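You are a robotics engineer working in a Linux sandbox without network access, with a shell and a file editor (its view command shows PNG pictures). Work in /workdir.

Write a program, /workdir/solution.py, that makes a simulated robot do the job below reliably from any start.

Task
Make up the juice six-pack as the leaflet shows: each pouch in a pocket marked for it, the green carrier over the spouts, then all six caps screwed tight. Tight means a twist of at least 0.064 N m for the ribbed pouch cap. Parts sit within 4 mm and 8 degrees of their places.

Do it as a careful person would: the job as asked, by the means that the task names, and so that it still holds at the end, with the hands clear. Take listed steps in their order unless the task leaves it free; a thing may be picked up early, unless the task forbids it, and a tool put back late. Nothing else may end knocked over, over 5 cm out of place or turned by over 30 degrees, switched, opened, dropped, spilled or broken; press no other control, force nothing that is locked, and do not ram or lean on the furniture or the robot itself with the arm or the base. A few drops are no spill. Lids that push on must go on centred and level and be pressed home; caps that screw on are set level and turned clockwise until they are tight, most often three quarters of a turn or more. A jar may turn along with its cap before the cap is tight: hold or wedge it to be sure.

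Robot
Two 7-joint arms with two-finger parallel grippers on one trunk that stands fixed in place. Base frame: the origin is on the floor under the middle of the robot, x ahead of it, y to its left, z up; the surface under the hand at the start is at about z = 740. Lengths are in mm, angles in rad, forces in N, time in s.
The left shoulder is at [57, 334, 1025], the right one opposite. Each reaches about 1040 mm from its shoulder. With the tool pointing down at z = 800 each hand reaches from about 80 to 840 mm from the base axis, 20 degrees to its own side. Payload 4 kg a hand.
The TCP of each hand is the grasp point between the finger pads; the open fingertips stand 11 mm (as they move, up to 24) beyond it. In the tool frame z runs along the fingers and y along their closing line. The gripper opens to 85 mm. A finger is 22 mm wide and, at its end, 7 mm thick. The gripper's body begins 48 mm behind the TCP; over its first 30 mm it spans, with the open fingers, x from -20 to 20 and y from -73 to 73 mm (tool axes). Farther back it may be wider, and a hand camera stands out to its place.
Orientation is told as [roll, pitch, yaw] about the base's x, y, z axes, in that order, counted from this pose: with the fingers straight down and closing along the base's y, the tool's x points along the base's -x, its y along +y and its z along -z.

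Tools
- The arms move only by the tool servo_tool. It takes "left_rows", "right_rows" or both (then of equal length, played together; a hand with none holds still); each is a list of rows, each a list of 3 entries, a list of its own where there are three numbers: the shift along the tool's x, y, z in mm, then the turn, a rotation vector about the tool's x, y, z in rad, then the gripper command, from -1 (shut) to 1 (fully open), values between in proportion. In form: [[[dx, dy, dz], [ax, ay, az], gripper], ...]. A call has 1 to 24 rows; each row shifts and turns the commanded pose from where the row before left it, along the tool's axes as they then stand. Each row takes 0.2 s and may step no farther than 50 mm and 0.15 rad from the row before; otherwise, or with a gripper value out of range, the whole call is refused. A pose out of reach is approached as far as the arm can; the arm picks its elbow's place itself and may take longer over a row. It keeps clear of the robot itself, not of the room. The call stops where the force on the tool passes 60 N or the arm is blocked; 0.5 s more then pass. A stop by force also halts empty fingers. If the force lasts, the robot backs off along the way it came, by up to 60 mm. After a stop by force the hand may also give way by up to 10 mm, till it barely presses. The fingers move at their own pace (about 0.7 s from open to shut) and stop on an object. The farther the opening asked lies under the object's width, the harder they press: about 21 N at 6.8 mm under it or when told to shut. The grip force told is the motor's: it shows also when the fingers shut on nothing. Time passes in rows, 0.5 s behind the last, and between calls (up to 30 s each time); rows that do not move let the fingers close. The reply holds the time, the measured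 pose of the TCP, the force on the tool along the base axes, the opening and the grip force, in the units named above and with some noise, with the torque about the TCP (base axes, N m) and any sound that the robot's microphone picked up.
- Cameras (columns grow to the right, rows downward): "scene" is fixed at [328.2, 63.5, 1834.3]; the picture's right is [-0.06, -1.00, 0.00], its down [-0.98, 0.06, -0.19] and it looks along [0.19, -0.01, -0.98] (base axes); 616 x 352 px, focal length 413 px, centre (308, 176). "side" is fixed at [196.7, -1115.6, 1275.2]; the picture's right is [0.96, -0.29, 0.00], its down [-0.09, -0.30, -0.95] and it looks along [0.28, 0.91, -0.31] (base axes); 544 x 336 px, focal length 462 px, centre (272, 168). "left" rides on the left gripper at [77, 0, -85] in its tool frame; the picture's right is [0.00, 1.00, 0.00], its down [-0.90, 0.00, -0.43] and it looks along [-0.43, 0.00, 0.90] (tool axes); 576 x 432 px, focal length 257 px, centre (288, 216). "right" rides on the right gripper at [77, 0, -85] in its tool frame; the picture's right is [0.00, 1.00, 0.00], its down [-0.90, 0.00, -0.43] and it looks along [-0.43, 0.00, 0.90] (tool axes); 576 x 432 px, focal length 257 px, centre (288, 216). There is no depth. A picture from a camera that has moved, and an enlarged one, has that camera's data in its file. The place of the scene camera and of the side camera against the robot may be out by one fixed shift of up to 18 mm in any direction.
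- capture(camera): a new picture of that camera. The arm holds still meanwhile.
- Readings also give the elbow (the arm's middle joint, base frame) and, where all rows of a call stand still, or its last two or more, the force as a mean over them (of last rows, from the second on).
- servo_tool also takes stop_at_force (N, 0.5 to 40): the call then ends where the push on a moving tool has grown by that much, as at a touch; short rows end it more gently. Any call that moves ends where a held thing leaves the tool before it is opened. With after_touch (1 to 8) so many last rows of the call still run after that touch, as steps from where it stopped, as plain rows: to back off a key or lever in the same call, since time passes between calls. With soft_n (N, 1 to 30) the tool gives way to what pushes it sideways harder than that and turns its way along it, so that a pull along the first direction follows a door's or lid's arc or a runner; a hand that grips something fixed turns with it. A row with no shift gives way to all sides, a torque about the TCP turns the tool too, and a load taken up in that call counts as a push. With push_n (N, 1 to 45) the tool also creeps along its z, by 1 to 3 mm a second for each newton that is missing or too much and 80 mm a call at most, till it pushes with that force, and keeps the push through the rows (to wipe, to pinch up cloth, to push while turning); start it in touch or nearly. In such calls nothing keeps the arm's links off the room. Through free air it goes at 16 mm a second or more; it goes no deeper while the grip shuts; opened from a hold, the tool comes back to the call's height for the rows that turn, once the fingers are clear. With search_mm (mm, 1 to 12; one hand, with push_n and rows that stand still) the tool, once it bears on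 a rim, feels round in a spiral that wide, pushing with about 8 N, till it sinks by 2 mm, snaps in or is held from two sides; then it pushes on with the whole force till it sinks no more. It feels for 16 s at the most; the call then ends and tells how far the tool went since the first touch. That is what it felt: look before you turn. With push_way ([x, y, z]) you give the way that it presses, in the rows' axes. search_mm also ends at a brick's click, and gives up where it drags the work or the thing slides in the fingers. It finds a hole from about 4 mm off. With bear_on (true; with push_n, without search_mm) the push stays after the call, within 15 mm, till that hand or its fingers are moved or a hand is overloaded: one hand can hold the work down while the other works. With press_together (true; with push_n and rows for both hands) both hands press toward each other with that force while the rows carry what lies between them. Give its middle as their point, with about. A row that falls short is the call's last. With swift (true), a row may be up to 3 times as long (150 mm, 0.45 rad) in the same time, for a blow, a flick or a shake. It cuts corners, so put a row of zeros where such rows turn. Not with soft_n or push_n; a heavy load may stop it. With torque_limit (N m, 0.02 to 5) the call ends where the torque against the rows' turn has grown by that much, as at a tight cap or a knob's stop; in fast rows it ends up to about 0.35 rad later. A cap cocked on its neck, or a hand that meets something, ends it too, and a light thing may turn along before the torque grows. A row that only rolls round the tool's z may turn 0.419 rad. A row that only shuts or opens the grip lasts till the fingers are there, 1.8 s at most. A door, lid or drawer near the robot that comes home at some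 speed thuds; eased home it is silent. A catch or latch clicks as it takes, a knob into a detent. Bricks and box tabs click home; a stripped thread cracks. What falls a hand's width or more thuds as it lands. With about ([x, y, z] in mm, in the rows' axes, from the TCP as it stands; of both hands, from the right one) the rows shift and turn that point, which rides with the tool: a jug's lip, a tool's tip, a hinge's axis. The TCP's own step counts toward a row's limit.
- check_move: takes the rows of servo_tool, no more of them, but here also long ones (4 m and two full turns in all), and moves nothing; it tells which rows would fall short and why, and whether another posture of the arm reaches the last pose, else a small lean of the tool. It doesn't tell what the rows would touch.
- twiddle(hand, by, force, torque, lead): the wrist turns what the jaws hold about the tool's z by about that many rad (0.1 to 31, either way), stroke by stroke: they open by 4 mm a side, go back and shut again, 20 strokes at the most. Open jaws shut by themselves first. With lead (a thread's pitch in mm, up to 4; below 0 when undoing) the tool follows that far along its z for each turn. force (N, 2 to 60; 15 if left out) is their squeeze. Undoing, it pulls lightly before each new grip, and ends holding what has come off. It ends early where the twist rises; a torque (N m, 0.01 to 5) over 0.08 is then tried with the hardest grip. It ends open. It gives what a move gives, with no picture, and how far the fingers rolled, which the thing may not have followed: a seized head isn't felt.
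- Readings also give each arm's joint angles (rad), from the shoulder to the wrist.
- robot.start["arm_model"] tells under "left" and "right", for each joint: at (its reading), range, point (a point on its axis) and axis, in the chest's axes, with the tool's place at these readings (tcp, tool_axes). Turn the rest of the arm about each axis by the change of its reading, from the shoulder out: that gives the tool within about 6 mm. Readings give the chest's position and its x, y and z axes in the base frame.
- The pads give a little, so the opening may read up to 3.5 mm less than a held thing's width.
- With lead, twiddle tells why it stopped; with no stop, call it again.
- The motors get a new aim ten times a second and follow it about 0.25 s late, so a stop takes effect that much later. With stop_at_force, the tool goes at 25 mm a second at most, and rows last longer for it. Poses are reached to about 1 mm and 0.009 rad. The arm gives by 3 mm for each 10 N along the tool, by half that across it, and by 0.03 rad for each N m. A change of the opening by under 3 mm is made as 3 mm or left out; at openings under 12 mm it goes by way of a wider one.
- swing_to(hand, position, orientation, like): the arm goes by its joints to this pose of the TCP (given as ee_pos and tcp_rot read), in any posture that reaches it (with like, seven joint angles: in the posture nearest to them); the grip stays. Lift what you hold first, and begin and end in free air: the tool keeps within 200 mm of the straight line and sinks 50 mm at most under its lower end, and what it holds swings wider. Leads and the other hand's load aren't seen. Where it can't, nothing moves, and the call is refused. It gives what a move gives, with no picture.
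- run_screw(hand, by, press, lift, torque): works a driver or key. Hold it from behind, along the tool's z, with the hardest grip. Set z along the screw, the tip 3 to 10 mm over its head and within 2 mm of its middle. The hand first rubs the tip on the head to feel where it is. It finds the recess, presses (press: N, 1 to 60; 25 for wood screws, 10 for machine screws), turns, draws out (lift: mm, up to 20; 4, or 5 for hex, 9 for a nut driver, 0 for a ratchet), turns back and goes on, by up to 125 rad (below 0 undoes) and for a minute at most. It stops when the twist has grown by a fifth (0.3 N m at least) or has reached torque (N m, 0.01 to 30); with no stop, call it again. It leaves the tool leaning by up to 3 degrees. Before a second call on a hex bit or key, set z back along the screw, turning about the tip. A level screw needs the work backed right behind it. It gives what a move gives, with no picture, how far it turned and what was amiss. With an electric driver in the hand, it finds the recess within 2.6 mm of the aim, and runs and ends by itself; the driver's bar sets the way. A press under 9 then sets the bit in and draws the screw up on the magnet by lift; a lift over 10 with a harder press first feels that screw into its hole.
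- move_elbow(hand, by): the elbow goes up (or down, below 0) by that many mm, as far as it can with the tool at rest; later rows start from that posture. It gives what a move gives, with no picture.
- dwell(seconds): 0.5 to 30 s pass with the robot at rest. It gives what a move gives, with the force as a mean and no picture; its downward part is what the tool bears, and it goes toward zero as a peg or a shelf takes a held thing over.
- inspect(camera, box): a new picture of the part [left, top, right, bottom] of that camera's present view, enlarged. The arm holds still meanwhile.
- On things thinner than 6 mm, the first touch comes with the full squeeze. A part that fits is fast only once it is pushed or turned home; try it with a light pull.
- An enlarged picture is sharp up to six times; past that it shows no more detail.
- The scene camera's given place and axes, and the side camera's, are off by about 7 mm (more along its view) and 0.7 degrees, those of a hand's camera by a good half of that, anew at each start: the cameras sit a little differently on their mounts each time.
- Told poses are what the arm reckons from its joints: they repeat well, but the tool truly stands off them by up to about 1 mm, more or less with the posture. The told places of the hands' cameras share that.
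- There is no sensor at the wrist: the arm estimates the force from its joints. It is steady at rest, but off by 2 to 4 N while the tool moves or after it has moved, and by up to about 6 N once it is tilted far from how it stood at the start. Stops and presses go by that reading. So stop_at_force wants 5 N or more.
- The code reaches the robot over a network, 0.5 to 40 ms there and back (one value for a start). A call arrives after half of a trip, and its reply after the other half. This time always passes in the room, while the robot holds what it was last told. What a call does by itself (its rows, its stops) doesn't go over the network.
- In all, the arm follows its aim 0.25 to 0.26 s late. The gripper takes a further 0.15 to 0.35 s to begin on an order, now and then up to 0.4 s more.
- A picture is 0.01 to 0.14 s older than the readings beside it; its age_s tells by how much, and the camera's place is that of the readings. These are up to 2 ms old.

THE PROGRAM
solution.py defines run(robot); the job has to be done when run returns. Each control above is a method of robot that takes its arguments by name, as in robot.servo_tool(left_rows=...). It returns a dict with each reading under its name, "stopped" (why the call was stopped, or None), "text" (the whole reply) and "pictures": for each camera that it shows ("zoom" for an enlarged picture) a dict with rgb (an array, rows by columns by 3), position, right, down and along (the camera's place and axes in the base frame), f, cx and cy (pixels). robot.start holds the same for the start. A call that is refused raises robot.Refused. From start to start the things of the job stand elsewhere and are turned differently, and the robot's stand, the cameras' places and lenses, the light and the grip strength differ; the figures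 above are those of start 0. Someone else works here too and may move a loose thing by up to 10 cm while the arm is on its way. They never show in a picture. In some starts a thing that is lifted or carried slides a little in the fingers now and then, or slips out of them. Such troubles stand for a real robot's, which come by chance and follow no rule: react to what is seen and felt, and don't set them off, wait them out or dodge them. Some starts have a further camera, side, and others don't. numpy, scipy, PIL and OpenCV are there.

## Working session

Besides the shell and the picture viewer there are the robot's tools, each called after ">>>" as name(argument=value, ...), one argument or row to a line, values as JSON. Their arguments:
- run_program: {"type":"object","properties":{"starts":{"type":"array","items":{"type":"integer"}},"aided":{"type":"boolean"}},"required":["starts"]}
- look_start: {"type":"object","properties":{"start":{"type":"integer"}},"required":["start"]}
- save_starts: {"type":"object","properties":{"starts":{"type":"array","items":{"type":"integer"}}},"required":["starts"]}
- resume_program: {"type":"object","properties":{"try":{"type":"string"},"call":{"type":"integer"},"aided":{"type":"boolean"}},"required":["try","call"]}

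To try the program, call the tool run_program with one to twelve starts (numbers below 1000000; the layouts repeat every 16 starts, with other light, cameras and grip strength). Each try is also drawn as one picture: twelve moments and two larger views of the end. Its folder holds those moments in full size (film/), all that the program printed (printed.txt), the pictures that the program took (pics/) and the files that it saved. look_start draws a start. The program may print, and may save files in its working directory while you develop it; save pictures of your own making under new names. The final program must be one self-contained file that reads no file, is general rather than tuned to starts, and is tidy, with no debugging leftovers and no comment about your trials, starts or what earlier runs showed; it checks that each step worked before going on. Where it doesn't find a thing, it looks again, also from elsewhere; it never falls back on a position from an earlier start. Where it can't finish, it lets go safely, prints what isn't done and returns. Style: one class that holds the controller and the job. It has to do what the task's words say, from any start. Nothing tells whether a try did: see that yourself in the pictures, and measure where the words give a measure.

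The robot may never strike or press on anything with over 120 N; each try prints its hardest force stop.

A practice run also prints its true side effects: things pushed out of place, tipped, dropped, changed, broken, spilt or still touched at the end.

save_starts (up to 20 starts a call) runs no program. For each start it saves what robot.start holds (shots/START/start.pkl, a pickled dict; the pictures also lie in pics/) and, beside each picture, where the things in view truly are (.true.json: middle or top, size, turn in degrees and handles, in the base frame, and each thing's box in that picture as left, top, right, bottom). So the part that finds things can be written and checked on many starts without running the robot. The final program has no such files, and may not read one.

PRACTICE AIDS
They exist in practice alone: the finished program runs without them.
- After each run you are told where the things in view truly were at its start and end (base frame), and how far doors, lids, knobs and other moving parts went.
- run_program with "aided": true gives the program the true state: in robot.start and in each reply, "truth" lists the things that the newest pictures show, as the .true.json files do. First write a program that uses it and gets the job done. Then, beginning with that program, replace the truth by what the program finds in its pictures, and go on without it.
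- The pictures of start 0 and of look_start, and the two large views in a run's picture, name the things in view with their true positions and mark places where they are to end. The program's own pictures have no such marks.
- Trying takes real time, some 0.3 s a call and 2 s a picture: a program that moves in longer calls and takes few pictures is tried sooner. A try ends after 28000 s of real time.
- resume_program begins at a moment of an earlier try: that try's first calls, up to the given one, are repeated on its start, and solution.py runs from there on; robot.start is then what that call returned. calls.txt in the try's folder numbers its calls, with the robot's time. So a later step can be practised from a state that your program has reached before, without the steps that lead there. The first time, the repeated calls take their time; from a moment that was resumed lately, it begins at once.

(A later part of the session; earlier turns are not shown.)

```bash
cd /workdir && cat src/c_see.py
```

```text
    # ------------------------------------------------------------------ seeing

    def look(self, hand):
        """A new picture from a hand's camera, with the pose at which it was taken."""
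        picture = self.robot.capture(camera=hand)["pictures"][hand]
        told = frame(picture["position"])
        told[:3, :3] = Rotation.from_matrix(np.transpose([picture[key] for key in ("right", "down", "along")])).as_matrix()
        lens = np.array([[picture["f"], 0, picture["cx"] - 0.5], [0, picture["f"], picture["cy"] - 0.5], [0, 0, 1]])
        rgb = cv2.GaussianBlur(np.asarray(picture["rgb"], np.float32), (0, 0), 0.7)
        view = SimpleNamespace(hand=hand, rgb=rgb, told=told, lens=lens, tool=self.tool(hand))
        view.opening = self.now[hand + "_opening"]
        self.mask(view)
        return view

    def mask(self, view):
        """Mark the part of a view that the hand itself does not hide."""
        clear = np.zeros(view.rgb.shape[:2], np.uint8)
        clear[3:-3, 3:-3] = 1
        for hull in hand_hulls(view.opening):
            corners = self.pixels(view, placed(view.tool, hull))
            cv2.fillConvexPoly(clear, cv2.convexHull(corners.round().astype(np.int32)), 0)
        view.clear = cv2.erode(clear, np.ones((5, 5), np.uint8))

    def camera(self, view):
        return view.told @ self.mount[view.hand]

    def pixels(self, view, points, camera=None):
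        rays = placed(np.linalg.inv(self.camera(view) if camera is None else camera), points) @ view.lens.T
        return rays[..., :2] / np.maximum(rays[..., 2:], 5)

    @staticmethod
    def sample(image, pixels):
        maps = np.float32(pixels).reshape(len(pixels), -1, 2)
        return cv2.remap(image, maps, None, cv2.INTER_LINEAR).reshape(pixels.shape[:-1] + image.shape[2:])

    def colours(self, views, points):
        """The colours, as multiples of the table's, of those of these points that the views show."""
        spots = [(view, self.pixels(view, points)) for view in views]
        return np.vstack([self.sample(view.rgb, pixels)[self.sample(view.clear, pixels) > 0] / self.grey[view.hand]
                          for view, pixels in spots])

    def tint(self, views, points):
        """How coloured these points are, and which flavour's colour theirs is the nearer to."""
        colours = self.colours(views, points)
        red, green, blue = colours.sum(axis=0)
        return coloured(colours).sum() / max(len(colours), 1), FLAVOURS[int(red - green > (green - blue) / 2)]

    def overhead(self, view, corner, size, scale):
        """The picture laid onto the level plane through corner (x along its rows), and where it is clear."""
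        camera = np.linalg.inv(self.camera(view))
        warp = view.lens @ np.column_stack([scale * camera[:3, 0], scale * camera[:3, 1], placed(camera, corner)])
        image, clear = [cv2.warpPerspective(layer, warp, size, flags=cv2.INTER_LINEAR | cv2.WARP_INVERSE_MAP)
                        for layer in (view.rgb, view.clear)]
        depth = warp[2, 0] * np.arange(size[0]) + warp[2, 1] * np.arange(size[1])[:, None] + warp[2, 2]
        return image, (clear > 0) & (depth > 0)

    def grain(self, views, corner, size, scale):
        """Which way the views' edges run on a level plane, as doubled angles, so that their sign drops out."""
        field, seen = np.zeros(size[::-1], np.complex64), np.zeros(size[::-1], np.float32)
        for view in views:
            image, clear = self.overhead(view, corner, size, scale)
            slope = cv2.Sobel(image, -1, 1, 0, scale=1 / 8) + 1j * cv2.Sobel(image, -1, 0, 1, scale=1 / 8)
            field += clear * (slope ** 2).sum(axis=2) / ((np.abs(slope) ** 2).sum(axis=2) + 4 * scale + 2)
            seen += clear
        return cv2.GaussianBlur(np.dstack([field.real, field.imag]) / np.maximum(seen, 1)[..., None], (0, 0), 0.6)

    def match(self, views, shape, middle, half, scale, yaws=(0.0,), count=1):
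        """Search round middle for the upright poses at which a shape's edges run along those in the views."""
        margin = int(np.hypot(shape[:, 0], shape[:, 1]).max() / scale) + 2
        size = tuple(2 * (int(side / scale) + margin) + 1 for side in half)
        corner = np.add(middle, (*(-scale * (np.array(size) // 2)), 0))
        scores = np.zeros((len(yaws), size[1] - 2 * margin, size[0] - 2 * margin), np.float32)
        for height in np.unique(shape[:, 2]):
            level = shape[shape[:, 2] == height]
            field = self.grain(views, corner + (0, 0, height), size, scale)
            for score, yaw in zip(scores, yaws):
                spots = (level[:, :2] @ (1, 1j)) * np.exp(1j * yaw) / scale + (margin + 0.5) * (1 + 1j)
                across = -((level[:, 3:5] @ (1, 1j)) * np.exp(1j * yaw)) ** 2
                template = np.zeros((2 * margin + 1, 2 * margin + 1, 2), np.float32)
                np.add.at(template, (spots.imag.astype(int), spots.real.astype(int)), np.c_[across.real, across.imag])
                score += cv2.matchTemplate(field, template, cv2.TM_CCORR) / len(shape)
        score, turn = scores.max(axis=0), scores.argmax(axis=0)
        matches = []
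        for _ in range(count):
            row, column = map(int, np.unravel_index(score.argmax(), score.shape))
            position = corner + ((column + margin) * scale, (row + margin) * scale, 0)
            matches.append((score[row, column], standing(*position, yaws[turn[row, column]])))
            cv2.circle(score, (column, row), int(20 / scale), -1.0, -1)
        return matches

    def nearest_edges(self, view, shape, pose, camera, reach):
        """For each edge point: its pixel, its normal there, the way to the picture's edge, and whether it shows."""
        points, along = placed(pose, shape[:, :3]), shape[:, 3:6] @ pose[:3, :3].T
        pixels = self.pixels(view, points, camera)
        tangent = self.pixels(view, points + 0.1 * along, camera) - pixels
        tangent /= np.linalg.norm(tangent, axis=1, keepdims=True) + 1e-9
        normal = tangent[:, ::-1] * (1, -1)
        facing = np.einsum("ni,ni->n", np.cross(along, pose[:3, 2]), camera[:3, 3] - points)
        shows = (facing * shape[:, 9] >= 0) & ((self.sample(view.clear, pixels) > 0) | (shape is FINGERS_SHAPE))
        ways = np.arange(-reach - 1, reach + 1.1, 0.5)
        line = pixels[:, None] + ways[:, None] * normal[:, None]
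        profile = sum(self.sample(view.rgb, line + aside * tangent[:, None]) for aside in (-1, 0, 1)) / 3
        slope = profile[:, 2:] - profile[:, :-2]
        signed = np.einsum("nwc,nc->nw", slope, shape[:, 6:9])
        strength = np.where(shape[:, 6:9].any(axis=1)[:, None], signed, np.linalg.norm(slope, axis=2))
        before, peak, after = strength[:, :-2], strength[:, 1:-1], strength[:, 2:]
        merit = peak * ((peak >= before) & (peak > after) & (peak > 2)) * np.exp(-(ways[2:-2] / reach) ** 2)
        best = np.arange(len(shape)), merit.argmax(axis=1)
        finer = 0.25 * (after - before)[best] / np.maximum((2 * peak - before - after)[best], 1e-6)
        return pixels, normal, np.where(merit[best] > 0, ways[2:-2][best[1]] + finer, np.inf), shows

    def fit(self, terms, spread, reaches):
        """Find the values, of about this spread, that bring shapes onto the edges in views.

        terms(values) lists (view, shape, pose, camera). Returns the values and the share of edge points met.
        """
        values, spread = np.zeros(len(spread)), np.maximum(spread, 1e-9)
        for reach in reaches:
            pixels, normal, way, shows = map(np.concatenate, zip(*[self.nearest_edges(*term, reach) for term in terms(values)]))
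            moved = [np.vstack([self.pixels(view, placed(pose, shape[:, :3]), camera)
                                for view, shape, pose, camera in terms(values + nudge)]) for nudge in np.diag(spread) / 100]
            use = shows & np.isfinite(way)
            slopes, step = 100 * ((moved - pixels) * normal).sum(axis=2).T[use], np.zeros(len(spread))
            for width in np.geomspace(reach, 0.2 * reach, 6):
                weighted = slopes.T / (1 + ((way[use] - slopes @ step) / width) ** 2) ** 2
                step = np.linalg.solve(weighted @ slopes + np.eye(len(spread)), weighted @ way[use] - values / spread)
            values = values + step * spread
        return values, (np.abs(way[use] - slopes @ step) < 1).sum() / max(shows.sum(), 12)

    def refine(self, views, shape, pose, shift, turn=(0, 0, 0), reaches=(4, 3, 2)):
        """A shape's pose fitted to the views, free by about this shift and turn, and the share of edges met."""
        def terms(values):
            return [(view, shape, pose @ frame(values[:3], values[3:]), self.camera(view)) for view in views]

        values, share = self.fit(terms, (*shift, *turn), reaches)
        return pose @ frame(values[:3], values[3:]), share

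    def pouch_turned(self, views, pose):
        """A pouch's pose, turned so that its hull covers as much colour and as little else as it can."""
        turns = np.radians(np.arange(-14, 15))
        scores = np.zeros(len(turns))
        for view in views:
            gain = (coloured(view.rgb / self.grey[view.hand]) - 0.5) * view.clear
            for index, turn in enumerate(turns):
                corners = self.pixels(view, placed(pose @ standing(0, 0, 0, turn), POUCH_HULL))
                cover = np.zeros_like(view.clear)
                cv2.fillConvexPoly(cover, cv2.convexHull(np.int32(16 * corners)), 255, cv2.LINE_AA, 4)
                scores[index] += np.vdot(cover, gain)
        return pose @ standing(0, 0, 0, turns[ndimage.gaussian_filter1d(scores, 1, mode="nearest").argmax()])

    def spot(self, views, kind, pose, reach=18):
        """The pose of a thing that stands within this reach of the given one, or None."""
        coarse, fine, turn = LOOKS[kind]
        scale = 1.5 if kind in ("jig", "carrier") else 0.8
        yaws = yaw_of(pose) + np.radians(np.arange(-turn, turn + 1, 2))
        score, pose = self.match(views, coarse, pose[:3, 3], (reach, reach), scale, yaws)[0]
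        pose, share = self.refine(views, fine, pose, (2, 2, 0), (0, 0, 0.02 * (scale > 1)))
        self.note("spot", kind, score, share)
        return pose if score > 0.2 and share > 0.4 else None
```

```bash
cd /workdir && cat src/c_survey.py
```

```text
    # ------------------------------------------------------------------ finding the things

    def survey(self):
        """Look the table over with both hands, from other places each time, and find all the things."""
        aside = 25 * min(self.surveys, 1) * np.exp(2.4j * self.surveys)
        self.surveys += 1
        views = []
        for hand in sorted(SIDES, key=lambda hand: hand != self.at_work):
            self.take_turn(hand)
            self.opening[hand] = 85
            for x, y, *angles in LOOKOUTS[hand]:
                place = frame((x + aside.real, y + aside.imag, self.table + LOOKOUT_HEIGHT))
                self.travel(hand, place @ leaning(*np.radians(angles)))
                views.append(self.look(hand))
        self.overview = views
        self.interpret(views)

    def interpret(self, views):
        if self.jig is None:
            self.calibrate(views)
            self.find_bounds(views)
        else:
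            self.find_pack(views)
        if self.jig:
            self.things = self.pack()
            self.find_carrier(views)
            self.find_pouches(views)
            self.find_caps(views)

    def search(self, views, shape, height, scale, turns=(0,), count=1):
        """Match a shape over the whole work area."""
        return self.match(views, shape, (*AREA_MIDDLE, self.table + height), AREA_HALF, scale, np.radians(turns), count)

    def calibrate(self, views):
        """Find how the cameras truly sit, by their own fingers and by the jig, and read the jig's labels."""
        for hand in SIDES:
            own = [view for view in views if view.hand == hand]
            fits = []
            for start in [(x, y, 0) for x in (0, -5, 5) for y in (0, -5, 5)]:
                shift, share = self.fit(lambda shift: [(view, FINGERS_SHAPE, view.tool, view.told @ frame(start + shift))
                                                       for view in own], (4, 4, 4), (16, 8, 4, 2))
                fits.append((share, frame(start + shift)))
            self.mount[hand] = max(fits, key=lambda fit: fit[0])[1]
            self.grey[hand] = np.median(np.vstack([view.rgb[view.clear > 0] for view in own]), axis=0)
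            for view in own:
                self.mask(view)
        score, jig = self.search(views, EMPTY_JIG_SHAPE, 0, 4, range(0, 360, 3))[0]
        if score < 0.5:
            return

        def unpack(values):
            mounts = {hand: self.mount[hand] @ frame(part[:3], part[3:]) for hand, part in zip(SIDES, values[:12].reshape(2, 6))}
            return mounts, jig @ standing(*values[12:16])

        def terms(values):
            mounts, pose = unpack(values)
            grown = pose @ np.diag([1 + values[16], 1 + values[16], 1, 1])
            return [(view, shape, at, view.told @ mounts[view.hand])
                    for view in views for shape, at in ((JIG_SHAPE, grown), (FINGERS_SHAPE, view.tool))]

        spread = 2 * (2, 2, 2, 0.002, 0.002, 0.002) + (3, 3, 0.3, 0.03, 0.004)
        self.mount, jig = unpack(self.fit(terms, spread, (6, 4, 3, 2))[0])
        if abs(jig[2, 3] - self.table) > 3:
            self.table = jig[2, 3]
        jig[2, 3] = self.table
        first, second = [np.mean(self.colours(views, placed(jig, label)) @ GREEN) for label in LABELS]
        self.note("labels", score, first, second)
        if abs(first - second) > 0.08:
            self.jig, self.columns = found("jig", jig), FLAVOURS if first > second else FLAVOURS[::-1]

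    def find_bounds(self, views):
        """Find the wall on the left, and the feet of the white leaflets that stand at the back."""
        xs, ys = np.arange(300, 1060, 4), np.arange(-600, 720, 4)
        layers = []
        for view in views:
            image, clear = self.overhead(view, (xs[0], ys[0], self.table), (len(xs), len(ys)), 4)
            layers.append(np.ma.masked_array(image / self.grey[view.hand], np.dstack([~clear] * 3)))
        layers = np.ma.stack(layers)
        red = layers[..., xs < 760, 0]
        rise = np.ma.median((red[:, 4:] - red[:, :-4]).mean(axis=0), axis=1).filled(0) * (ys[2:-2] > 440)
        self.wall = ys[2:-2][rise.argmax()] - 10 if rise.max() > 0.05 else ys[-1]
        patches = ndimage.label((layers.min(axis=(0, 3)).filled(0) > 1.15) & (xs > 760))[0]
        sizes = np.bincount(patches[:, xs > 930].ravel(), minlength=patches.max() + 1)
        tall = (patches > 0) & (sizes[patches] > 100)
        self.back = ys, ndimage.grey_opening(np.where(tall, xs, xs[-1]).min(axis=1), 41)

    def pack(self):
        """The jig and what has been put on it."""
        return [self.jig] + [thing for thing in self.things if thing.seat is not None]

    def pack_top(self):
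        """The part of the pack that is best seen from above."""
        return self.carrier if self.seated("carrier") else self.jig

    def shift_pack(self, pose):
        """Take the pack's top to be at this pose, and all the rest to have gone with it."""
        change = pose @ np.linalg.inv(self.pack_top().pose)
        for thing in self.pack():
            thing.pose = change @ thing.pose

    def find_pack(self, views):
        top = self.pack_top()
        yaws = yaw_of(top.pose) + np.radians(np.arange(-45, 46, 3))
        near = self.match(views, LOOKS[top.kind][0], top.pose[:3, 3], (150, 150), 3, yaws)[0][1]
        pose = self.spot(views, top.kind, near, 6)
        if pose is not None:
            self.shift_pack(pose)

    def in_the_open(self, pose):
        """Whether a place lies before the leaflets and on nothing else that has been found."""
        for thing in self.things:
            _, half, rounding = SOLIDS[thing.kind][0]
            if (np.abs(placed(np.linalg.inv(thing.pose), pose[:3, 3]))[:2] < np.add(half[:2], rounding)).all():
                return False
        return pose[0, 3] < np.interp(pose[1, 3], *self.back) and pose[1, 3] < self.wall

    def find_carrier(self, views):
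        if self.seated("carrier"):
            return
        score, near = self.search(views, PLATE_SHAPE, 0, 3, range(0, 180, 3))[0]
        pose, seat = self.spot(views, "carrier", near, 6) if score > 0.45 else None, None
        if pose is None and len(self.seated(*FLAVOURS)) == len(GRID):
            pose, seat = self.spot(views, "carrier", self.carrier_seat(), 6), 0
        self.carrier = None if pose is None else found("carrier", pose, seat)
        self.things += [self.carrier] if self.carrier else []

    def find_pouches(self, views):
        for seat in range(len(GRID)):
            strength, flavour = self.tint(views, placed(self.pocket(seat), POUCH_INSIDE[POUCH_INSIDE[:, 2] > 60]))
            if not self.at_seat(seat, *FLAVOURS) and strength > 0.4:
                pose = self.spot(views, flavour, self.pocket(seat), 8)
                self.things += [] if pose is None else [found(flavour, pose, seat)]
        if len(self.seated(*FLAVOURS)) == len(GRID):
            return
        choices = []
        for score, pose in self.search(views, POUCH_SHAPE, TRAY_FLOOR, 1.5, range(0, 180, 6), 30):
            strength, flavour = self.tint(views, placed(pose, POUCH_INSIDE))
            on_flange = self.tint(views, placed(pose, circle((0, 0, FLANGE_HEIGHT), 7)[:, :3]))[0]
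            choices.append((2 * score + strength - on_flange, flavour, pose))
        for merit, flavour, pose in sorted(choices, key=lambda choice: -choice[0]):
            if merit > 1.35 and self.in_the_open(pose) and len(self.loose(flavour) + self.seated(flavour)) < len(GRID) // 2:
                self.things.append(found(flavour, self.pouch_turned(views, pose)))
        self.note("pouches", [round(float(item[0]), 2) for item in sorted(choices, key=lambda item: -item[0])[:9]])

    def find_caps(self, views):
        for pouch in self.seated(*FLAVOURS) if self.seated("carrier") else []:
            score, pose = self.match(views, CAP_SHAPE, placed(pouch.pose, (0, 0, CAP_SET)), (5, 5), 1)[0]
            if score > 0.6 and not self.at_seat(pouch.seat, "cap"):
                self.things.append(found("cap", pose, pouch.seat))
        for score, pose in self.search(views, CAP_SHAPE, 0, 1.5, count=12):
            if score > 0.7 and self.in_the_open(pose) and len(self.loose("cap") + self.seated("cap")) < len(GRID):
                around = placed(pose, circle((0, 0, CAP_HEIGHT), 24)[:, :3])
                if self.tint(views, around)[0] < 0.5 and np.median(self.colours(views, around)) < 1.3:
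                    self.things.append(found("cap", pose))

    def free_spot(self):
        """A bare place near the robot, as far from the things as can be."""
        def clearance(spot):
            colours = self.colours(self.overview, placed(spot, np.vstack([circle((0, 0, 0), radius)[:, :3] for radius in (10, 35)])))
            bare = len(colours) and np.mean(np.abs(colours - 1).max(axis=1) < 0.25) > 0.95
            gaps = [apart(spot, thing.pose) - (140 if thing.kind in ("jig", "carrier") else 20) for thing in self.things]
            return min(gaps + [90]) - abs(spot[1, 3] - 200) / 20 - 1000 * (not bare)

        return max((standing(x, y, self.table) for x in range(380, 500, 20) for y in range(-100, 340, 20)), key=clearance)

    # ------------------------------------------------------------------ looking closely

    def locate(self, hand, thing, turn=False):
        """Find a thing from where the hand is. True if it is about where it was thought to be."""
        views = [self.look(hand)]
        pose = self.spot(views, thing.kind, thing.pose)
        if pose is None:
            return False
        if thing.kind in FLAVOURS:
            pose = standing(*pose[:3, 3], yaw_of(thing.pose))
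            pose = self.pouch_turned(views, pose) if turn else pose
        thing.pose = pose
        return True

    def sight(self, hand, over_pack):
        """See how the held thing sits in the fingers and where the pack is now. False if that is gone."""
        thing, views = self.held[hand], [self.look(hand)]
        if thing.kind not in FLAVOURS:
            tool = self.tool(hand)
            pose = tool @ np.linalg.inv(self.grip[hand])
            if thing.kind == "cap":
                pose = frame(pose[:3, 3], (0, 0, self.heading(hand, tool)))
                seen, share = self.refine(views, CAP_SHAPE, pose, (1.5, 0.5, 2), reaches=(10, 6, 3, 2))
            else:
                seen, share = self.refine(views, CARRIER_SHAPE, pose, (2, 3, 3), (0.05, 0.03, 0.03), (12, 8, 4, 2))
            self.note("inhand", thing, share, pose, seen)
            if share > 0.4:
                self.grip[hand] = self.grip[hand] @ np.linalg.inv(tool) @ pose @ np.linalg.inv(seen) @ tool
        if not over_pack:
            return True
        pose = self.spot(views, self.pack_top().kind, self.pack_top().pose, 10)
        if pose is not None:
            self.shift_pack(pose)
        return pose is not None

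    def inspect(self, hand, heading=None, lean=0.4):
        """Look at the pack from two sides and measure each thing on it. True if they are all there."""
        if heading is None:
            heading = np.angle((self.jig.pose[:3, 3] - self.shoulder[hand]) @ (1, 1j, 0))
        above = frame(placed(self.jig.pose, GRID_IN_JIG + (0, 0, POUCH_HEIGHT))) @ leaning(heading, min(lean, 0.5))
        views = []
        for side in (-40, 40):
            self.travel(hand, above @ frame((-42, side, -96)))
            views.append(self.look(hand))
        top, count = self.pack_top(), len(self.things)
        pose = self.spot(views, top.kind, top.pose)
        if pose is None:
            return False
        self.shift_pack(pose)
        if top is self.carrier:
            top.seen = self.refine(views, CARRIER_SHAPE, pose, (1, 1, 2), (0.02, 0.02, 0.01))[0]
            self.note("inspect", top, 1, top.seen)
        for seat in range(len(GRID)):
            pouch, cap = self.at_seat(seat, *FLAVOURS), self.at_seat(seat, "cap")
            if pouch and top is self.carrier and not cap:
                pose, share = self.refine(views, BORE_SHAPE, pouch.pose, (2, 2, 0), reaches=(5, 3, 2))
                self.note("inspect", pouch, share, pose)
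                pouch.pose = pose if share > 0.4 else pouch.pose
            elif pouch:
                thing = cap or pouch
                pose, share = self.refine(views, LOOKS[thing.kind][1], thing.pose, (2, 2, 3), reaches=(8, 5, 3, 2))
                self.note("inspect", thing, share, pose)
                if share > 0.4:
                    thing.pose = pose
                else:
                    self.things = self.others(thing)
        return len(self.things) == count
```

```bash
cd /workdir && cat src/d_job.py src/dev.py mkdev.sh
```

```text
    # ------------------------------------------------------------------ handling

    def loose(self, kind):
        return [thing for thing in self.things if thing.kind == kind and thing.seat is None]

    def seated(self, *kinds):
        return [thing for thing in self.things if thing.kind in kinds and thing.seat is not None]

    def at_seat(self, seat, *kinds):
        return next((thing for thing in self.seated(*kinds) if thing.seat == seat), None)

    def take(self, thing, plan):
        """Pick a thing up as planned, going by looks from close by. True if it is in the hand."""
        hand = plan.hand
        if not np.isfinite(plan.cost):
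            return False
        self.take_turn(hand)
        self.opening[hand] = GRIPS[thing.kind].opening
        if not self.travel(hand, raised(thing.pose @ plan.grip, HOVER)) or not self.locate(hand, thing, turn=True):
            return False
        self.move(hand, raised(thing.pose @ plan.grip, HOVER))
        if self.lower(hand, thing.pose @ plan.grip) > 3 or not self.locate(hand, thing):
            return False
        if apart(self.tool(hand), thing.pose @ plan.grip) > 4:
            return False
        self.move(hand, thing.pose @ plan.grip)
        self.jaws(hand, 0)
        if not self.holding(hand, thing.kind):
            return False
        self.held[hand], self.grip[hand], self.origin = thing, plan.grip, thing.pose
        thing.seat = None
        return self.move(hand, raised(self.aim[hand], HOVER), step=15) and self.holding(hand)

    def release(self, hand):
        """Open the jaws where they are and draw them up."""
        thing, self.held[hand] = self.held[hand], None
        if thing:
            thing.pose = self.tool(hand) @ np.linalg.inv(self.grip[hand])
        if self.opening[hand] < 20:
            self.jaws(hand, GRIPS[thing.kind if thing else "cap"].opening)
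        self.move(hand, raised(self.aim[hand], HOVER), step=15)

    def put(self, hand, goal, slack, over_pack):
        """Lower the held thing to the pose that goal() gives after a look. True if it is home there."""
        for nudge in NUDGES:
            self.travel(hand, raised(goal() @ self.grip[hand], HOVER + 5))
            if not self.holding(hand) or not self.sight(hand, over_pack):
                return False
            end = frame(nudge) @ goal() @ self.grip[hand]
            self.move(hand, raised(end, HOVER))
            short = self.lower(hand, raised(end, -2))
            if not self.holding(hand):
                return False
            if short < slack:
                self.release(hand)
                return True
            self.move(hand, raised(end, HOVER + 5), step=15)
        return False

    def let_go(self):
        """Set what a hand still holds back where it was taken, and open."""
        for hand in SIDES:
            if self.held[hand] and self.holding(hand):
                self.travel(hand, raised(self.origin @ self.grip[hand], HOVER))
                self.lower(hand, raised(self.origin @ self.grip[hand], -5))
            if self.held[hand] or self.opening[hand] == 0:
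                self.release(hand)

    # ------------------------------------------------------------------ the job

    def pocket(self, seat):
        return self.jig.pose @ frame(GRID[seat] + GRID_IN_JIG)

    def barred_caps(self):
        """The caps that the finished pack would bar the way to."""
        pack = [found("carrier", raised(self.jig.pose @ frame(GRID_IN_JIG), FLANGE_HEIGHT))]
        pack += [found("kale", self.pocket(seat)) for seat in range(len(GRID))]
        return [cap for cap in self.loose("cap")
                if min(self.cap_grips(hand, cap, cap.pose, self.others(cap) + pack)[0][:7].min() for hand in SIDES) > 4]

    def bring_out(self, cap):
        """Move a cap to a free place on the table."""
        spot = self.free_spot()
        plan = self.plan_cap(cap, lambda hand: self.cap_grips(hand, cap, spot, self.others(cap)))
        if not (self.take(cap, plan) and self.put(plan.hand, lambda: spot @ plan.turn, 8, over_pack=False)):
            return False
        cap.pose = spot
        return self.locate(plan.hand, cap)

    def filled(self, seat):
        """Whether a pouch of the flavour that it is marked for stands home in this pocket."""
        pouch = self.at_seat(seat, self.columns[seat // 3])
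        if pouch is None or self.seated("carrier"):
            return pouch is not None
        return apart(pouch.pose, self.pocket(seat)) < 3.7 and abs(pouch.pose[2, 3] - self.pocket(seat)[2, 3]) < 3.7

    def fill(self, seat):
        """Stand a pouch of the right flavour in a pocket, or set the one that is there right."""
        flavour = self.columns[seat // 3]
        pouch = self.at_seat(seat, flavour) or max(self.loose(flavour), key=lambda thing: thing.pose[0, 3], default=None)
        if pouch is None:
            return False
        plan = self.plan_carry(pouch, self.pocket(seat))
        if not (self.take(pouch, plan) and self.put(plan.hand, lambda: self.pocket(seat) @ plan.turn, 10, over_pack=True)):
            return False
        pouch.pose = self.pocket(seat) @ plan.turn
        if not self.locate(plan.hand, pouch):
            return False
        pouch.seat = seat
        return self.filled(seat)

    def carrier_seat(self):
        """The carrier's pose on the pouches' flanges, with its holes round the spouts as they stand."""
        spouts = np.array([self.at_seat(seat, *FLAVOURS).pose[:3, 3] for seat in range(len(GRID))])
        middle = spouts.mean(axis=0)
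        yaw = np.angle(((spouts - middle) @ (1, 1j, 0) * (GRID @ (1, -1j, 0))).sum())
        return standing(*middle[:2], self.pocket(0)[2, 3] + FLANGE_HEIGHT, yaw)

    def fit_carrier(self):
        """Lay the carrier over the six spouts."""
        if self.carrier is None:
            return False
        plan = self.plan_carry(self.carrier, self.carrier_seat())
        end = self.carrier_seat() @ plan.turn @ plan.grip
        if not self.inspect(plan.hand, self.heading(plan.hand, end), np.arccos(-end[2, 2])):
            return False
        if not all(self.filled(seat) for seat in range(len(GRID))):
            return False
        for pouch in self.seated(*FLAVOURS):
            pouch.pose[2, 3] = self.pocket(0)[2, 3]
        if not (self.take(self.carrier, plan) and self.put(plan.hand, lambda: self.carrier_seat() @ plan.turn, 8, over_pack=False)):
            return False
        self.carrier.seat, self.carrier.pose = 0, self.carrier_seat()
        if not self.inspect(plan.hand):
            self.carrier.seat = None
        return self.carrier.seat is not None

    def set_cap(self, pouch):
        """Set a cap level on this pouch's spout."""
        def goal():
            return frame(placed(pouch.pose, (0, 0, CAP_SET)))

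        ends = {hand: self.screw_grips(hand, pouch, 0) for hand in SIDES}
        plans = [(self.plan_cap(cap, ends.get), cap) for cap in self.loose("cap")]
        if not plans:
            return False
        plan, cap = min(plans, key=lambda choice: choice[0].cost)
        if not (self.take(cap, plan) and self.put(plan.hand, lambda: goal() @ plan.turn, 6, over_pack=True)):
            return False
        cap.pose, self.turned[pouch.seat], self.tight[pouch.seat] = goal(), 0.0, False
        if self.locate(plan.hand, cap):
            cap.seat = pouch.seat
        return cap.seat is not None

    def screw(self, pouch):
        """Turn the cap on this pouch clockwise, stroke by stroke, until it is tight."""
        seat, cap = pouch.seat, self.at_seat(pouch.seat, "cap")
        choices = {hand: self.screw_grips(hand, pouch, STROKE) for hand in SIDES}
        hand = min(SIDES, key=lambda hand: choices[hand][0].min() + (hand != self.at_work))
        best = choices[hand][0].argmin()
        lean, first = LEANS[best], choices[hand][1][best] + STROKE / 2

        def at(angle, turned):
            height = pouch.pose[2, 3] + CAP_SET - THREAD_LEAD * turned / (2 * np.pi)
            return frame((*cap.pose[:2, 3], height)) @ grasp("cap", first - angle, lean)

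        self.take_turn(hand)
        self.opening[hand] = 40
        near = apart(frame(placed(self.aim[hand], PINCH)), cap.pose) < 10
        (self.move if near else self.travel)(hand, raised(at(0, self.turned[seat]), HOVER))
        if not self.locate(hand, cap) or self.lower(hand, at(0, self.turned[seat])) > 3:
            self.things = self.others(cap)
            return False
        sweep = THREAD_TURN / np.ceil(THREAD_TURN / STROKE)
        angles = np.linspace(0, sweep, 11)
        while self.turned[seat] < THREAD_TURN - sweep / 2:
            self.jaws(hand, 0)
            if not self.holding(hand, "cap"):
                return False
            steps = [(at(angle, self.turned[seat] + angle), 0) for angle in angles[1:]]
            steps += [(steps[-1][0], 0), (steps[-1][0], 40)]
            self.turned[seat] += sweep
            if not self.play(hand, steps + [(at(angle, self.turned[seat]), 40) for angle in angles[-2::-1]]):
                return False
        cost, headings = self.screw_grips(hand, pouch, STROKE / 4)
        best = np.argmin(cost + 10 * LEANS)
        lean, first = LEANS[best], headings[best] + STROKE / 8
        firm = self.tighten(hand, at(0, THREAD_TURN), lean)
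        self.release(hand)
        cap.pose[2, 3] = pouch.pose[2, 3] + CAP_HOME
        self.tight[seat] = self.inspect(hand) and firm and cap.pose[2, 3] - pouch.pose[2, 3] < (CAP_SET + CAP_HOME) / 2
        return self.tight[seat]

    def tighten(self, hand, pose, lean):
        """Give the cap short turns till it stops the wrist at once, or twice running. True if it does."""
        stops = 0
        for _ in range(15):
            self.move(hand, pose)
            self.now = self.robot.twiddle(hand=hand, by=0.3, lead=THREAD_LEAD, torque=TIGHT + 0.23 * lean)
            self.aim[hand], self.opening[hand] = self.tool(hand), 40
            self.note("tw", lean)
            stops = stops + 1 if "twist" in (self.now["stopped"] or "") else 0
            if stops == 2 or (stops and abs(self.now["fingers rolled"]) < 0.08):
                return True
        return False

    def next_step(self):
        """The first of the leaflet's steps that is not done: what is amiss, its method and its arguments."""
        if self.jig is None:
            return "the jig was not found", lambda: False
        for cap in [] if self.seated(*FLAVOURS) else self.barred_caps():
            return "a cap is out of reach", self.bring_out, cap
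        seats = sorted(range(len(GRID)), key=lambda seat: -self.pocket(seat)[0, 3])
        for flavour in FLAVOURS:
            for seat in seats:
                if self.columns[seat // 3] == flavour and not self.filled(seat):
                    return f"pocket {seat + 1} lacks its {flavour} pouch", self.fill, seat
        if not self.seated("carrier"):
            return "the carrier is not over the spouts", self.fit_carrier
        for seat in seats:
            if not self.at_seat(seat, "cap"):
                return f"the pouch in pocket {seat + 1} has no cap", self.set_cap, self.at_seat(seat, *FLAVOURS)
            if not self.tight[seat]:
                return f"the cap over pocket {seat + 1} is not tight", self.screw, self.at_seat(seat, *FLAVOURS)
        return None

    def work(self):
        """Do step after step; where one fails, look the table over anew. Returns what could not be done."""
        for hand in SIDES:
            self.park(hand)
        self.survey()
        tries = Counter()
        while step := self.next_step():
            amiss, method, *arguments = step
            tries[amiss] += 1
            if tries[amiss] > TRIES:
                return amiss
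            self.note("step", amiss)
            if not method(*arguments):
                self.let_go()
                self.survey()
        return None

    def run(self):
        try:
            amiss = self.work()
        except self.robot.Refused as refusal:
            amiss = f"the robot refused a move ({refusal})"
        print(f"Not done: {amiss}; the steps after that were left." if amiss else "The six-pack is made up.")
        self.let_go()
        if self.at_work:
            self.park(self.at_work)


import pickle, builtins, traceback, os
def print(*a):
    with open('log.txt','a') as f: builtins.print(*a,file=f)
    if a and str(a[0]).startswith(('Not done','The six')): builtins.print(*a)
KINDS={'pouch jig':'jig','pouch carrier':'carrier','ribbed pouch cap':'cap','uncapped kale pouch':'kale','uncapped carrot pouch':'carrot'}
HALF={'jig':22,'carrier':21.5,'cap':9.5,'kale':62,'carrot':62}
r1=lambda v:np.round(np.asarray(v,float),1).tolist()
r2=lambda v:np.round(np.asarray(v,float),2).tolist()
class Tap:
    def __init__(s,robot): s.r=robot; s.last=None
    def __getattr__(s,k): return getattr(s.r,k)
    def capture(s,camera): s.last=s.r.capture(camera=camera); return s.last
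class Dev(SixPack):
    n=0; truth=(); tag=''
    def err(self,kind,pose):
        c=placed(pose,(0,0,HALF[kind])); T=[t for t in self.truth if KINDS.get(t['name'])==kind]
        if not T: return ''
        t=min(T,key=lambda t:np.linalg.norm(t['centre']-c))
        return f"err {r1(c-t['centre'])}"+('' if kind=='cap' else f" {np.degrees(wrapped(2*(yaw_of(pose)-np.radians(t['yaw'])))/2):.1f}")+(f" TILT {t['tilt']}" if t['tilt']>1 else '')
    def note(self,what,*a):
        if what=='spot': self.sp=r2(a[1:]); return
        if what=='inhand':
            th,sh,p,q=a; d=np.linalg.inv(p)@q
            print('  inhand',self.n,th.kind,r2(sh),r1(d[:3,3]),r1(np.degrees(turn_of(d))),self.err(th.kind,q))
        elif what=='inspect':
            th,sh,q=a; ref=self.carrier_seat() if th.kind=='carrier' else self.pocket(th.seat)
            if self.seated('carrier') and th.kind!='carrier': ref=raised(self.carrier.pose@frame(GRID[th.seat]),-106)
            print('   insp',self.n,th.kind,th.seat,r2(sh),r1(q[:3,3]-ref[:3,3]),r1(np.degrees(np.arccos(min(q[2,2],1)))),self.err(th.kind,q))
        elif what=='tw': print('  tw',r1(np.degrees(a[0])),self.now.get('fingers rolled'),(self.now['stopped'] or '')[:25])
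        elif what=='step': print('STEP',a[0],self.now['time'])
        else: print(' ',what,*a)
    def play(self,hand,steps,**o):
        ok=super().play(hand,steps,**o)
        if not ok and not o: print('  !play',hand,self.now['time'],self.now['stopped'],r1(self.now[hand+'_ee_pos']),r1(steps[-1][0][:3,3]),r1(self.now[hand+'_force']),self.now[hand+'_opening'])
        if 'sound' in self.now['text'] or 'heard' in self.now['text']: print('  SOUND',[l for l in self.now['text'].split('\n') if 'sound' in l or 'heard' in l])
        return ok
    def look(self,hand):
        v=super().look(hand); r=self.robot.last; self.n+=1; self.truth=r.get('truth',())
        os.makedirs('sh',exist_ok=True)
        idx=lambda t:next((i for i,o in enumerate(self.things) if o is t),None)
        pic=dict(r['pictures'][hand]); pic['png']=cv2.imencode('.png',np.asarray(pic.pop('rgb'),np.uint8))[1]
        pickle.dump(dict(tag=self.tag,hand=hand,pic=pic,truth=self.truth,tool=v.tool,opening=v.opening,grip=self.grip[hand],mount=self.mount,grey=self.grey,
            things=[(t.kind,t.pose,t.seat) for t in self.things],thing=idx(self.subject),held=idx(self.held[hand]),time=self.now['time']),open(f'sh/{self.n:03d}.pkl','wb'))
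        self.alltruth=getattr(self,'alltruth',[])+list(self.truth)
        return v
    subject=None
    def survey(self):
        self.tag,self.subject,self.alltruth='survey',None,[]
        super().survey(); self.truth=self.alltruth
        print('survey',self.n,self.now['time'],len(self.things),self.wall,self.table,[r2(np.r_[m[:3,3],np.degrees(turn_of(m))]) for m in self.mount.values()] if self.surveys==1 else '')
        print('   ',' | '.join(f"{t.kind}{'' if t.seat is None else t.seat} {self.err(t.kind,t.pose)[4:] or r1(t.pose[:2,3])}" for t in self.things))
    def locate(self,hand,thing,turn=False):
        self.tag,self.subject='locate',thing; p=thing.pose
        ok=super().locate(hand,thing,turn)
        print('  loc' if ok else '  !LOC',self.n,thing.kind,self.sp,r1((thing.pose-p)[:2,3]),self.err(thing.kind,thing.pose))
        return ok
    def sight(self,hand,over):
        self.tag,self.subject='sight',None; p=self.pack_top().pose
        ok=super().sight(hand,over); t=self.pack_top()
        if over: print('  sight' if ok else '  !SIGHT',self.n,t.kind,self.sp,r1((t.pose-p)[:2,3]),r1(np.degrees(wrapped(yaw_of(t.pose)-yaw_of(p)))),self.err(t.kind,t.pose))
        return ok
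    def inspect(self,*a):
        self.tag,self.subject='inspect',None; p=self.pack_top().pose
        ok=super().inspect(*a); t=self.pack_top()
        print('  inspect' if ok else '  !INSPECT',self.n,t.kind,self.sp,r1((t.pose-p)[:2,3]),self.err(t.kind,t.pose))
        return ok
    def lower(self,hand,goal):
        s=super().lower(hand,goal)
        if self.held[hand] or s>0: print('  lower',r1(s),r1(self.now[hand+'_force']),(self.now['stopped'] or '')[:40])
        return s
    def take(self,thing,plan):
        ok=super().take(thing,plan); hand=plan.hand
        print('  take' if ok else '  !TAKE',thing.kind,hand,r1(thing.pose[:2,3]),'cost',r1(plan.cost),'lean',round(np.degrees(np.arccos(-plan.grip[2,2]))),self.now[hand+'_opening'],self.now[hand+'_finger_force'])
        return ok
    def tuck_elbow(self,hand):
        e=self.now[hand+'_elbow']; super().tuck_elbow(hand)
        if e[1]>self.wall-95: print('  tuck',e,self.now[hand+'_elbow'],self.wall)
def run(robot):
    os.makedirs('sh',exist_ok=True); pickle.dump({k:v for k,v in robot.start.items() if k!='pictures'},open('sh/start.pkl','wb'))
    d=Dev(Tap(robot))
    try: d.run()
    except Exception: print(traceback.format_exc()); builtins.print('EXCEPTION')
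    print('end',d.now['time'])
cat src/a_head.py src/a_shapes.py src/b_ctrl.py src/c_see.py src/c_survey.py src/d_job.py src/dev.py > solution.py; python3 -m pyflakes solution.py 2>/dev/null || python3 -c "import solution"
```

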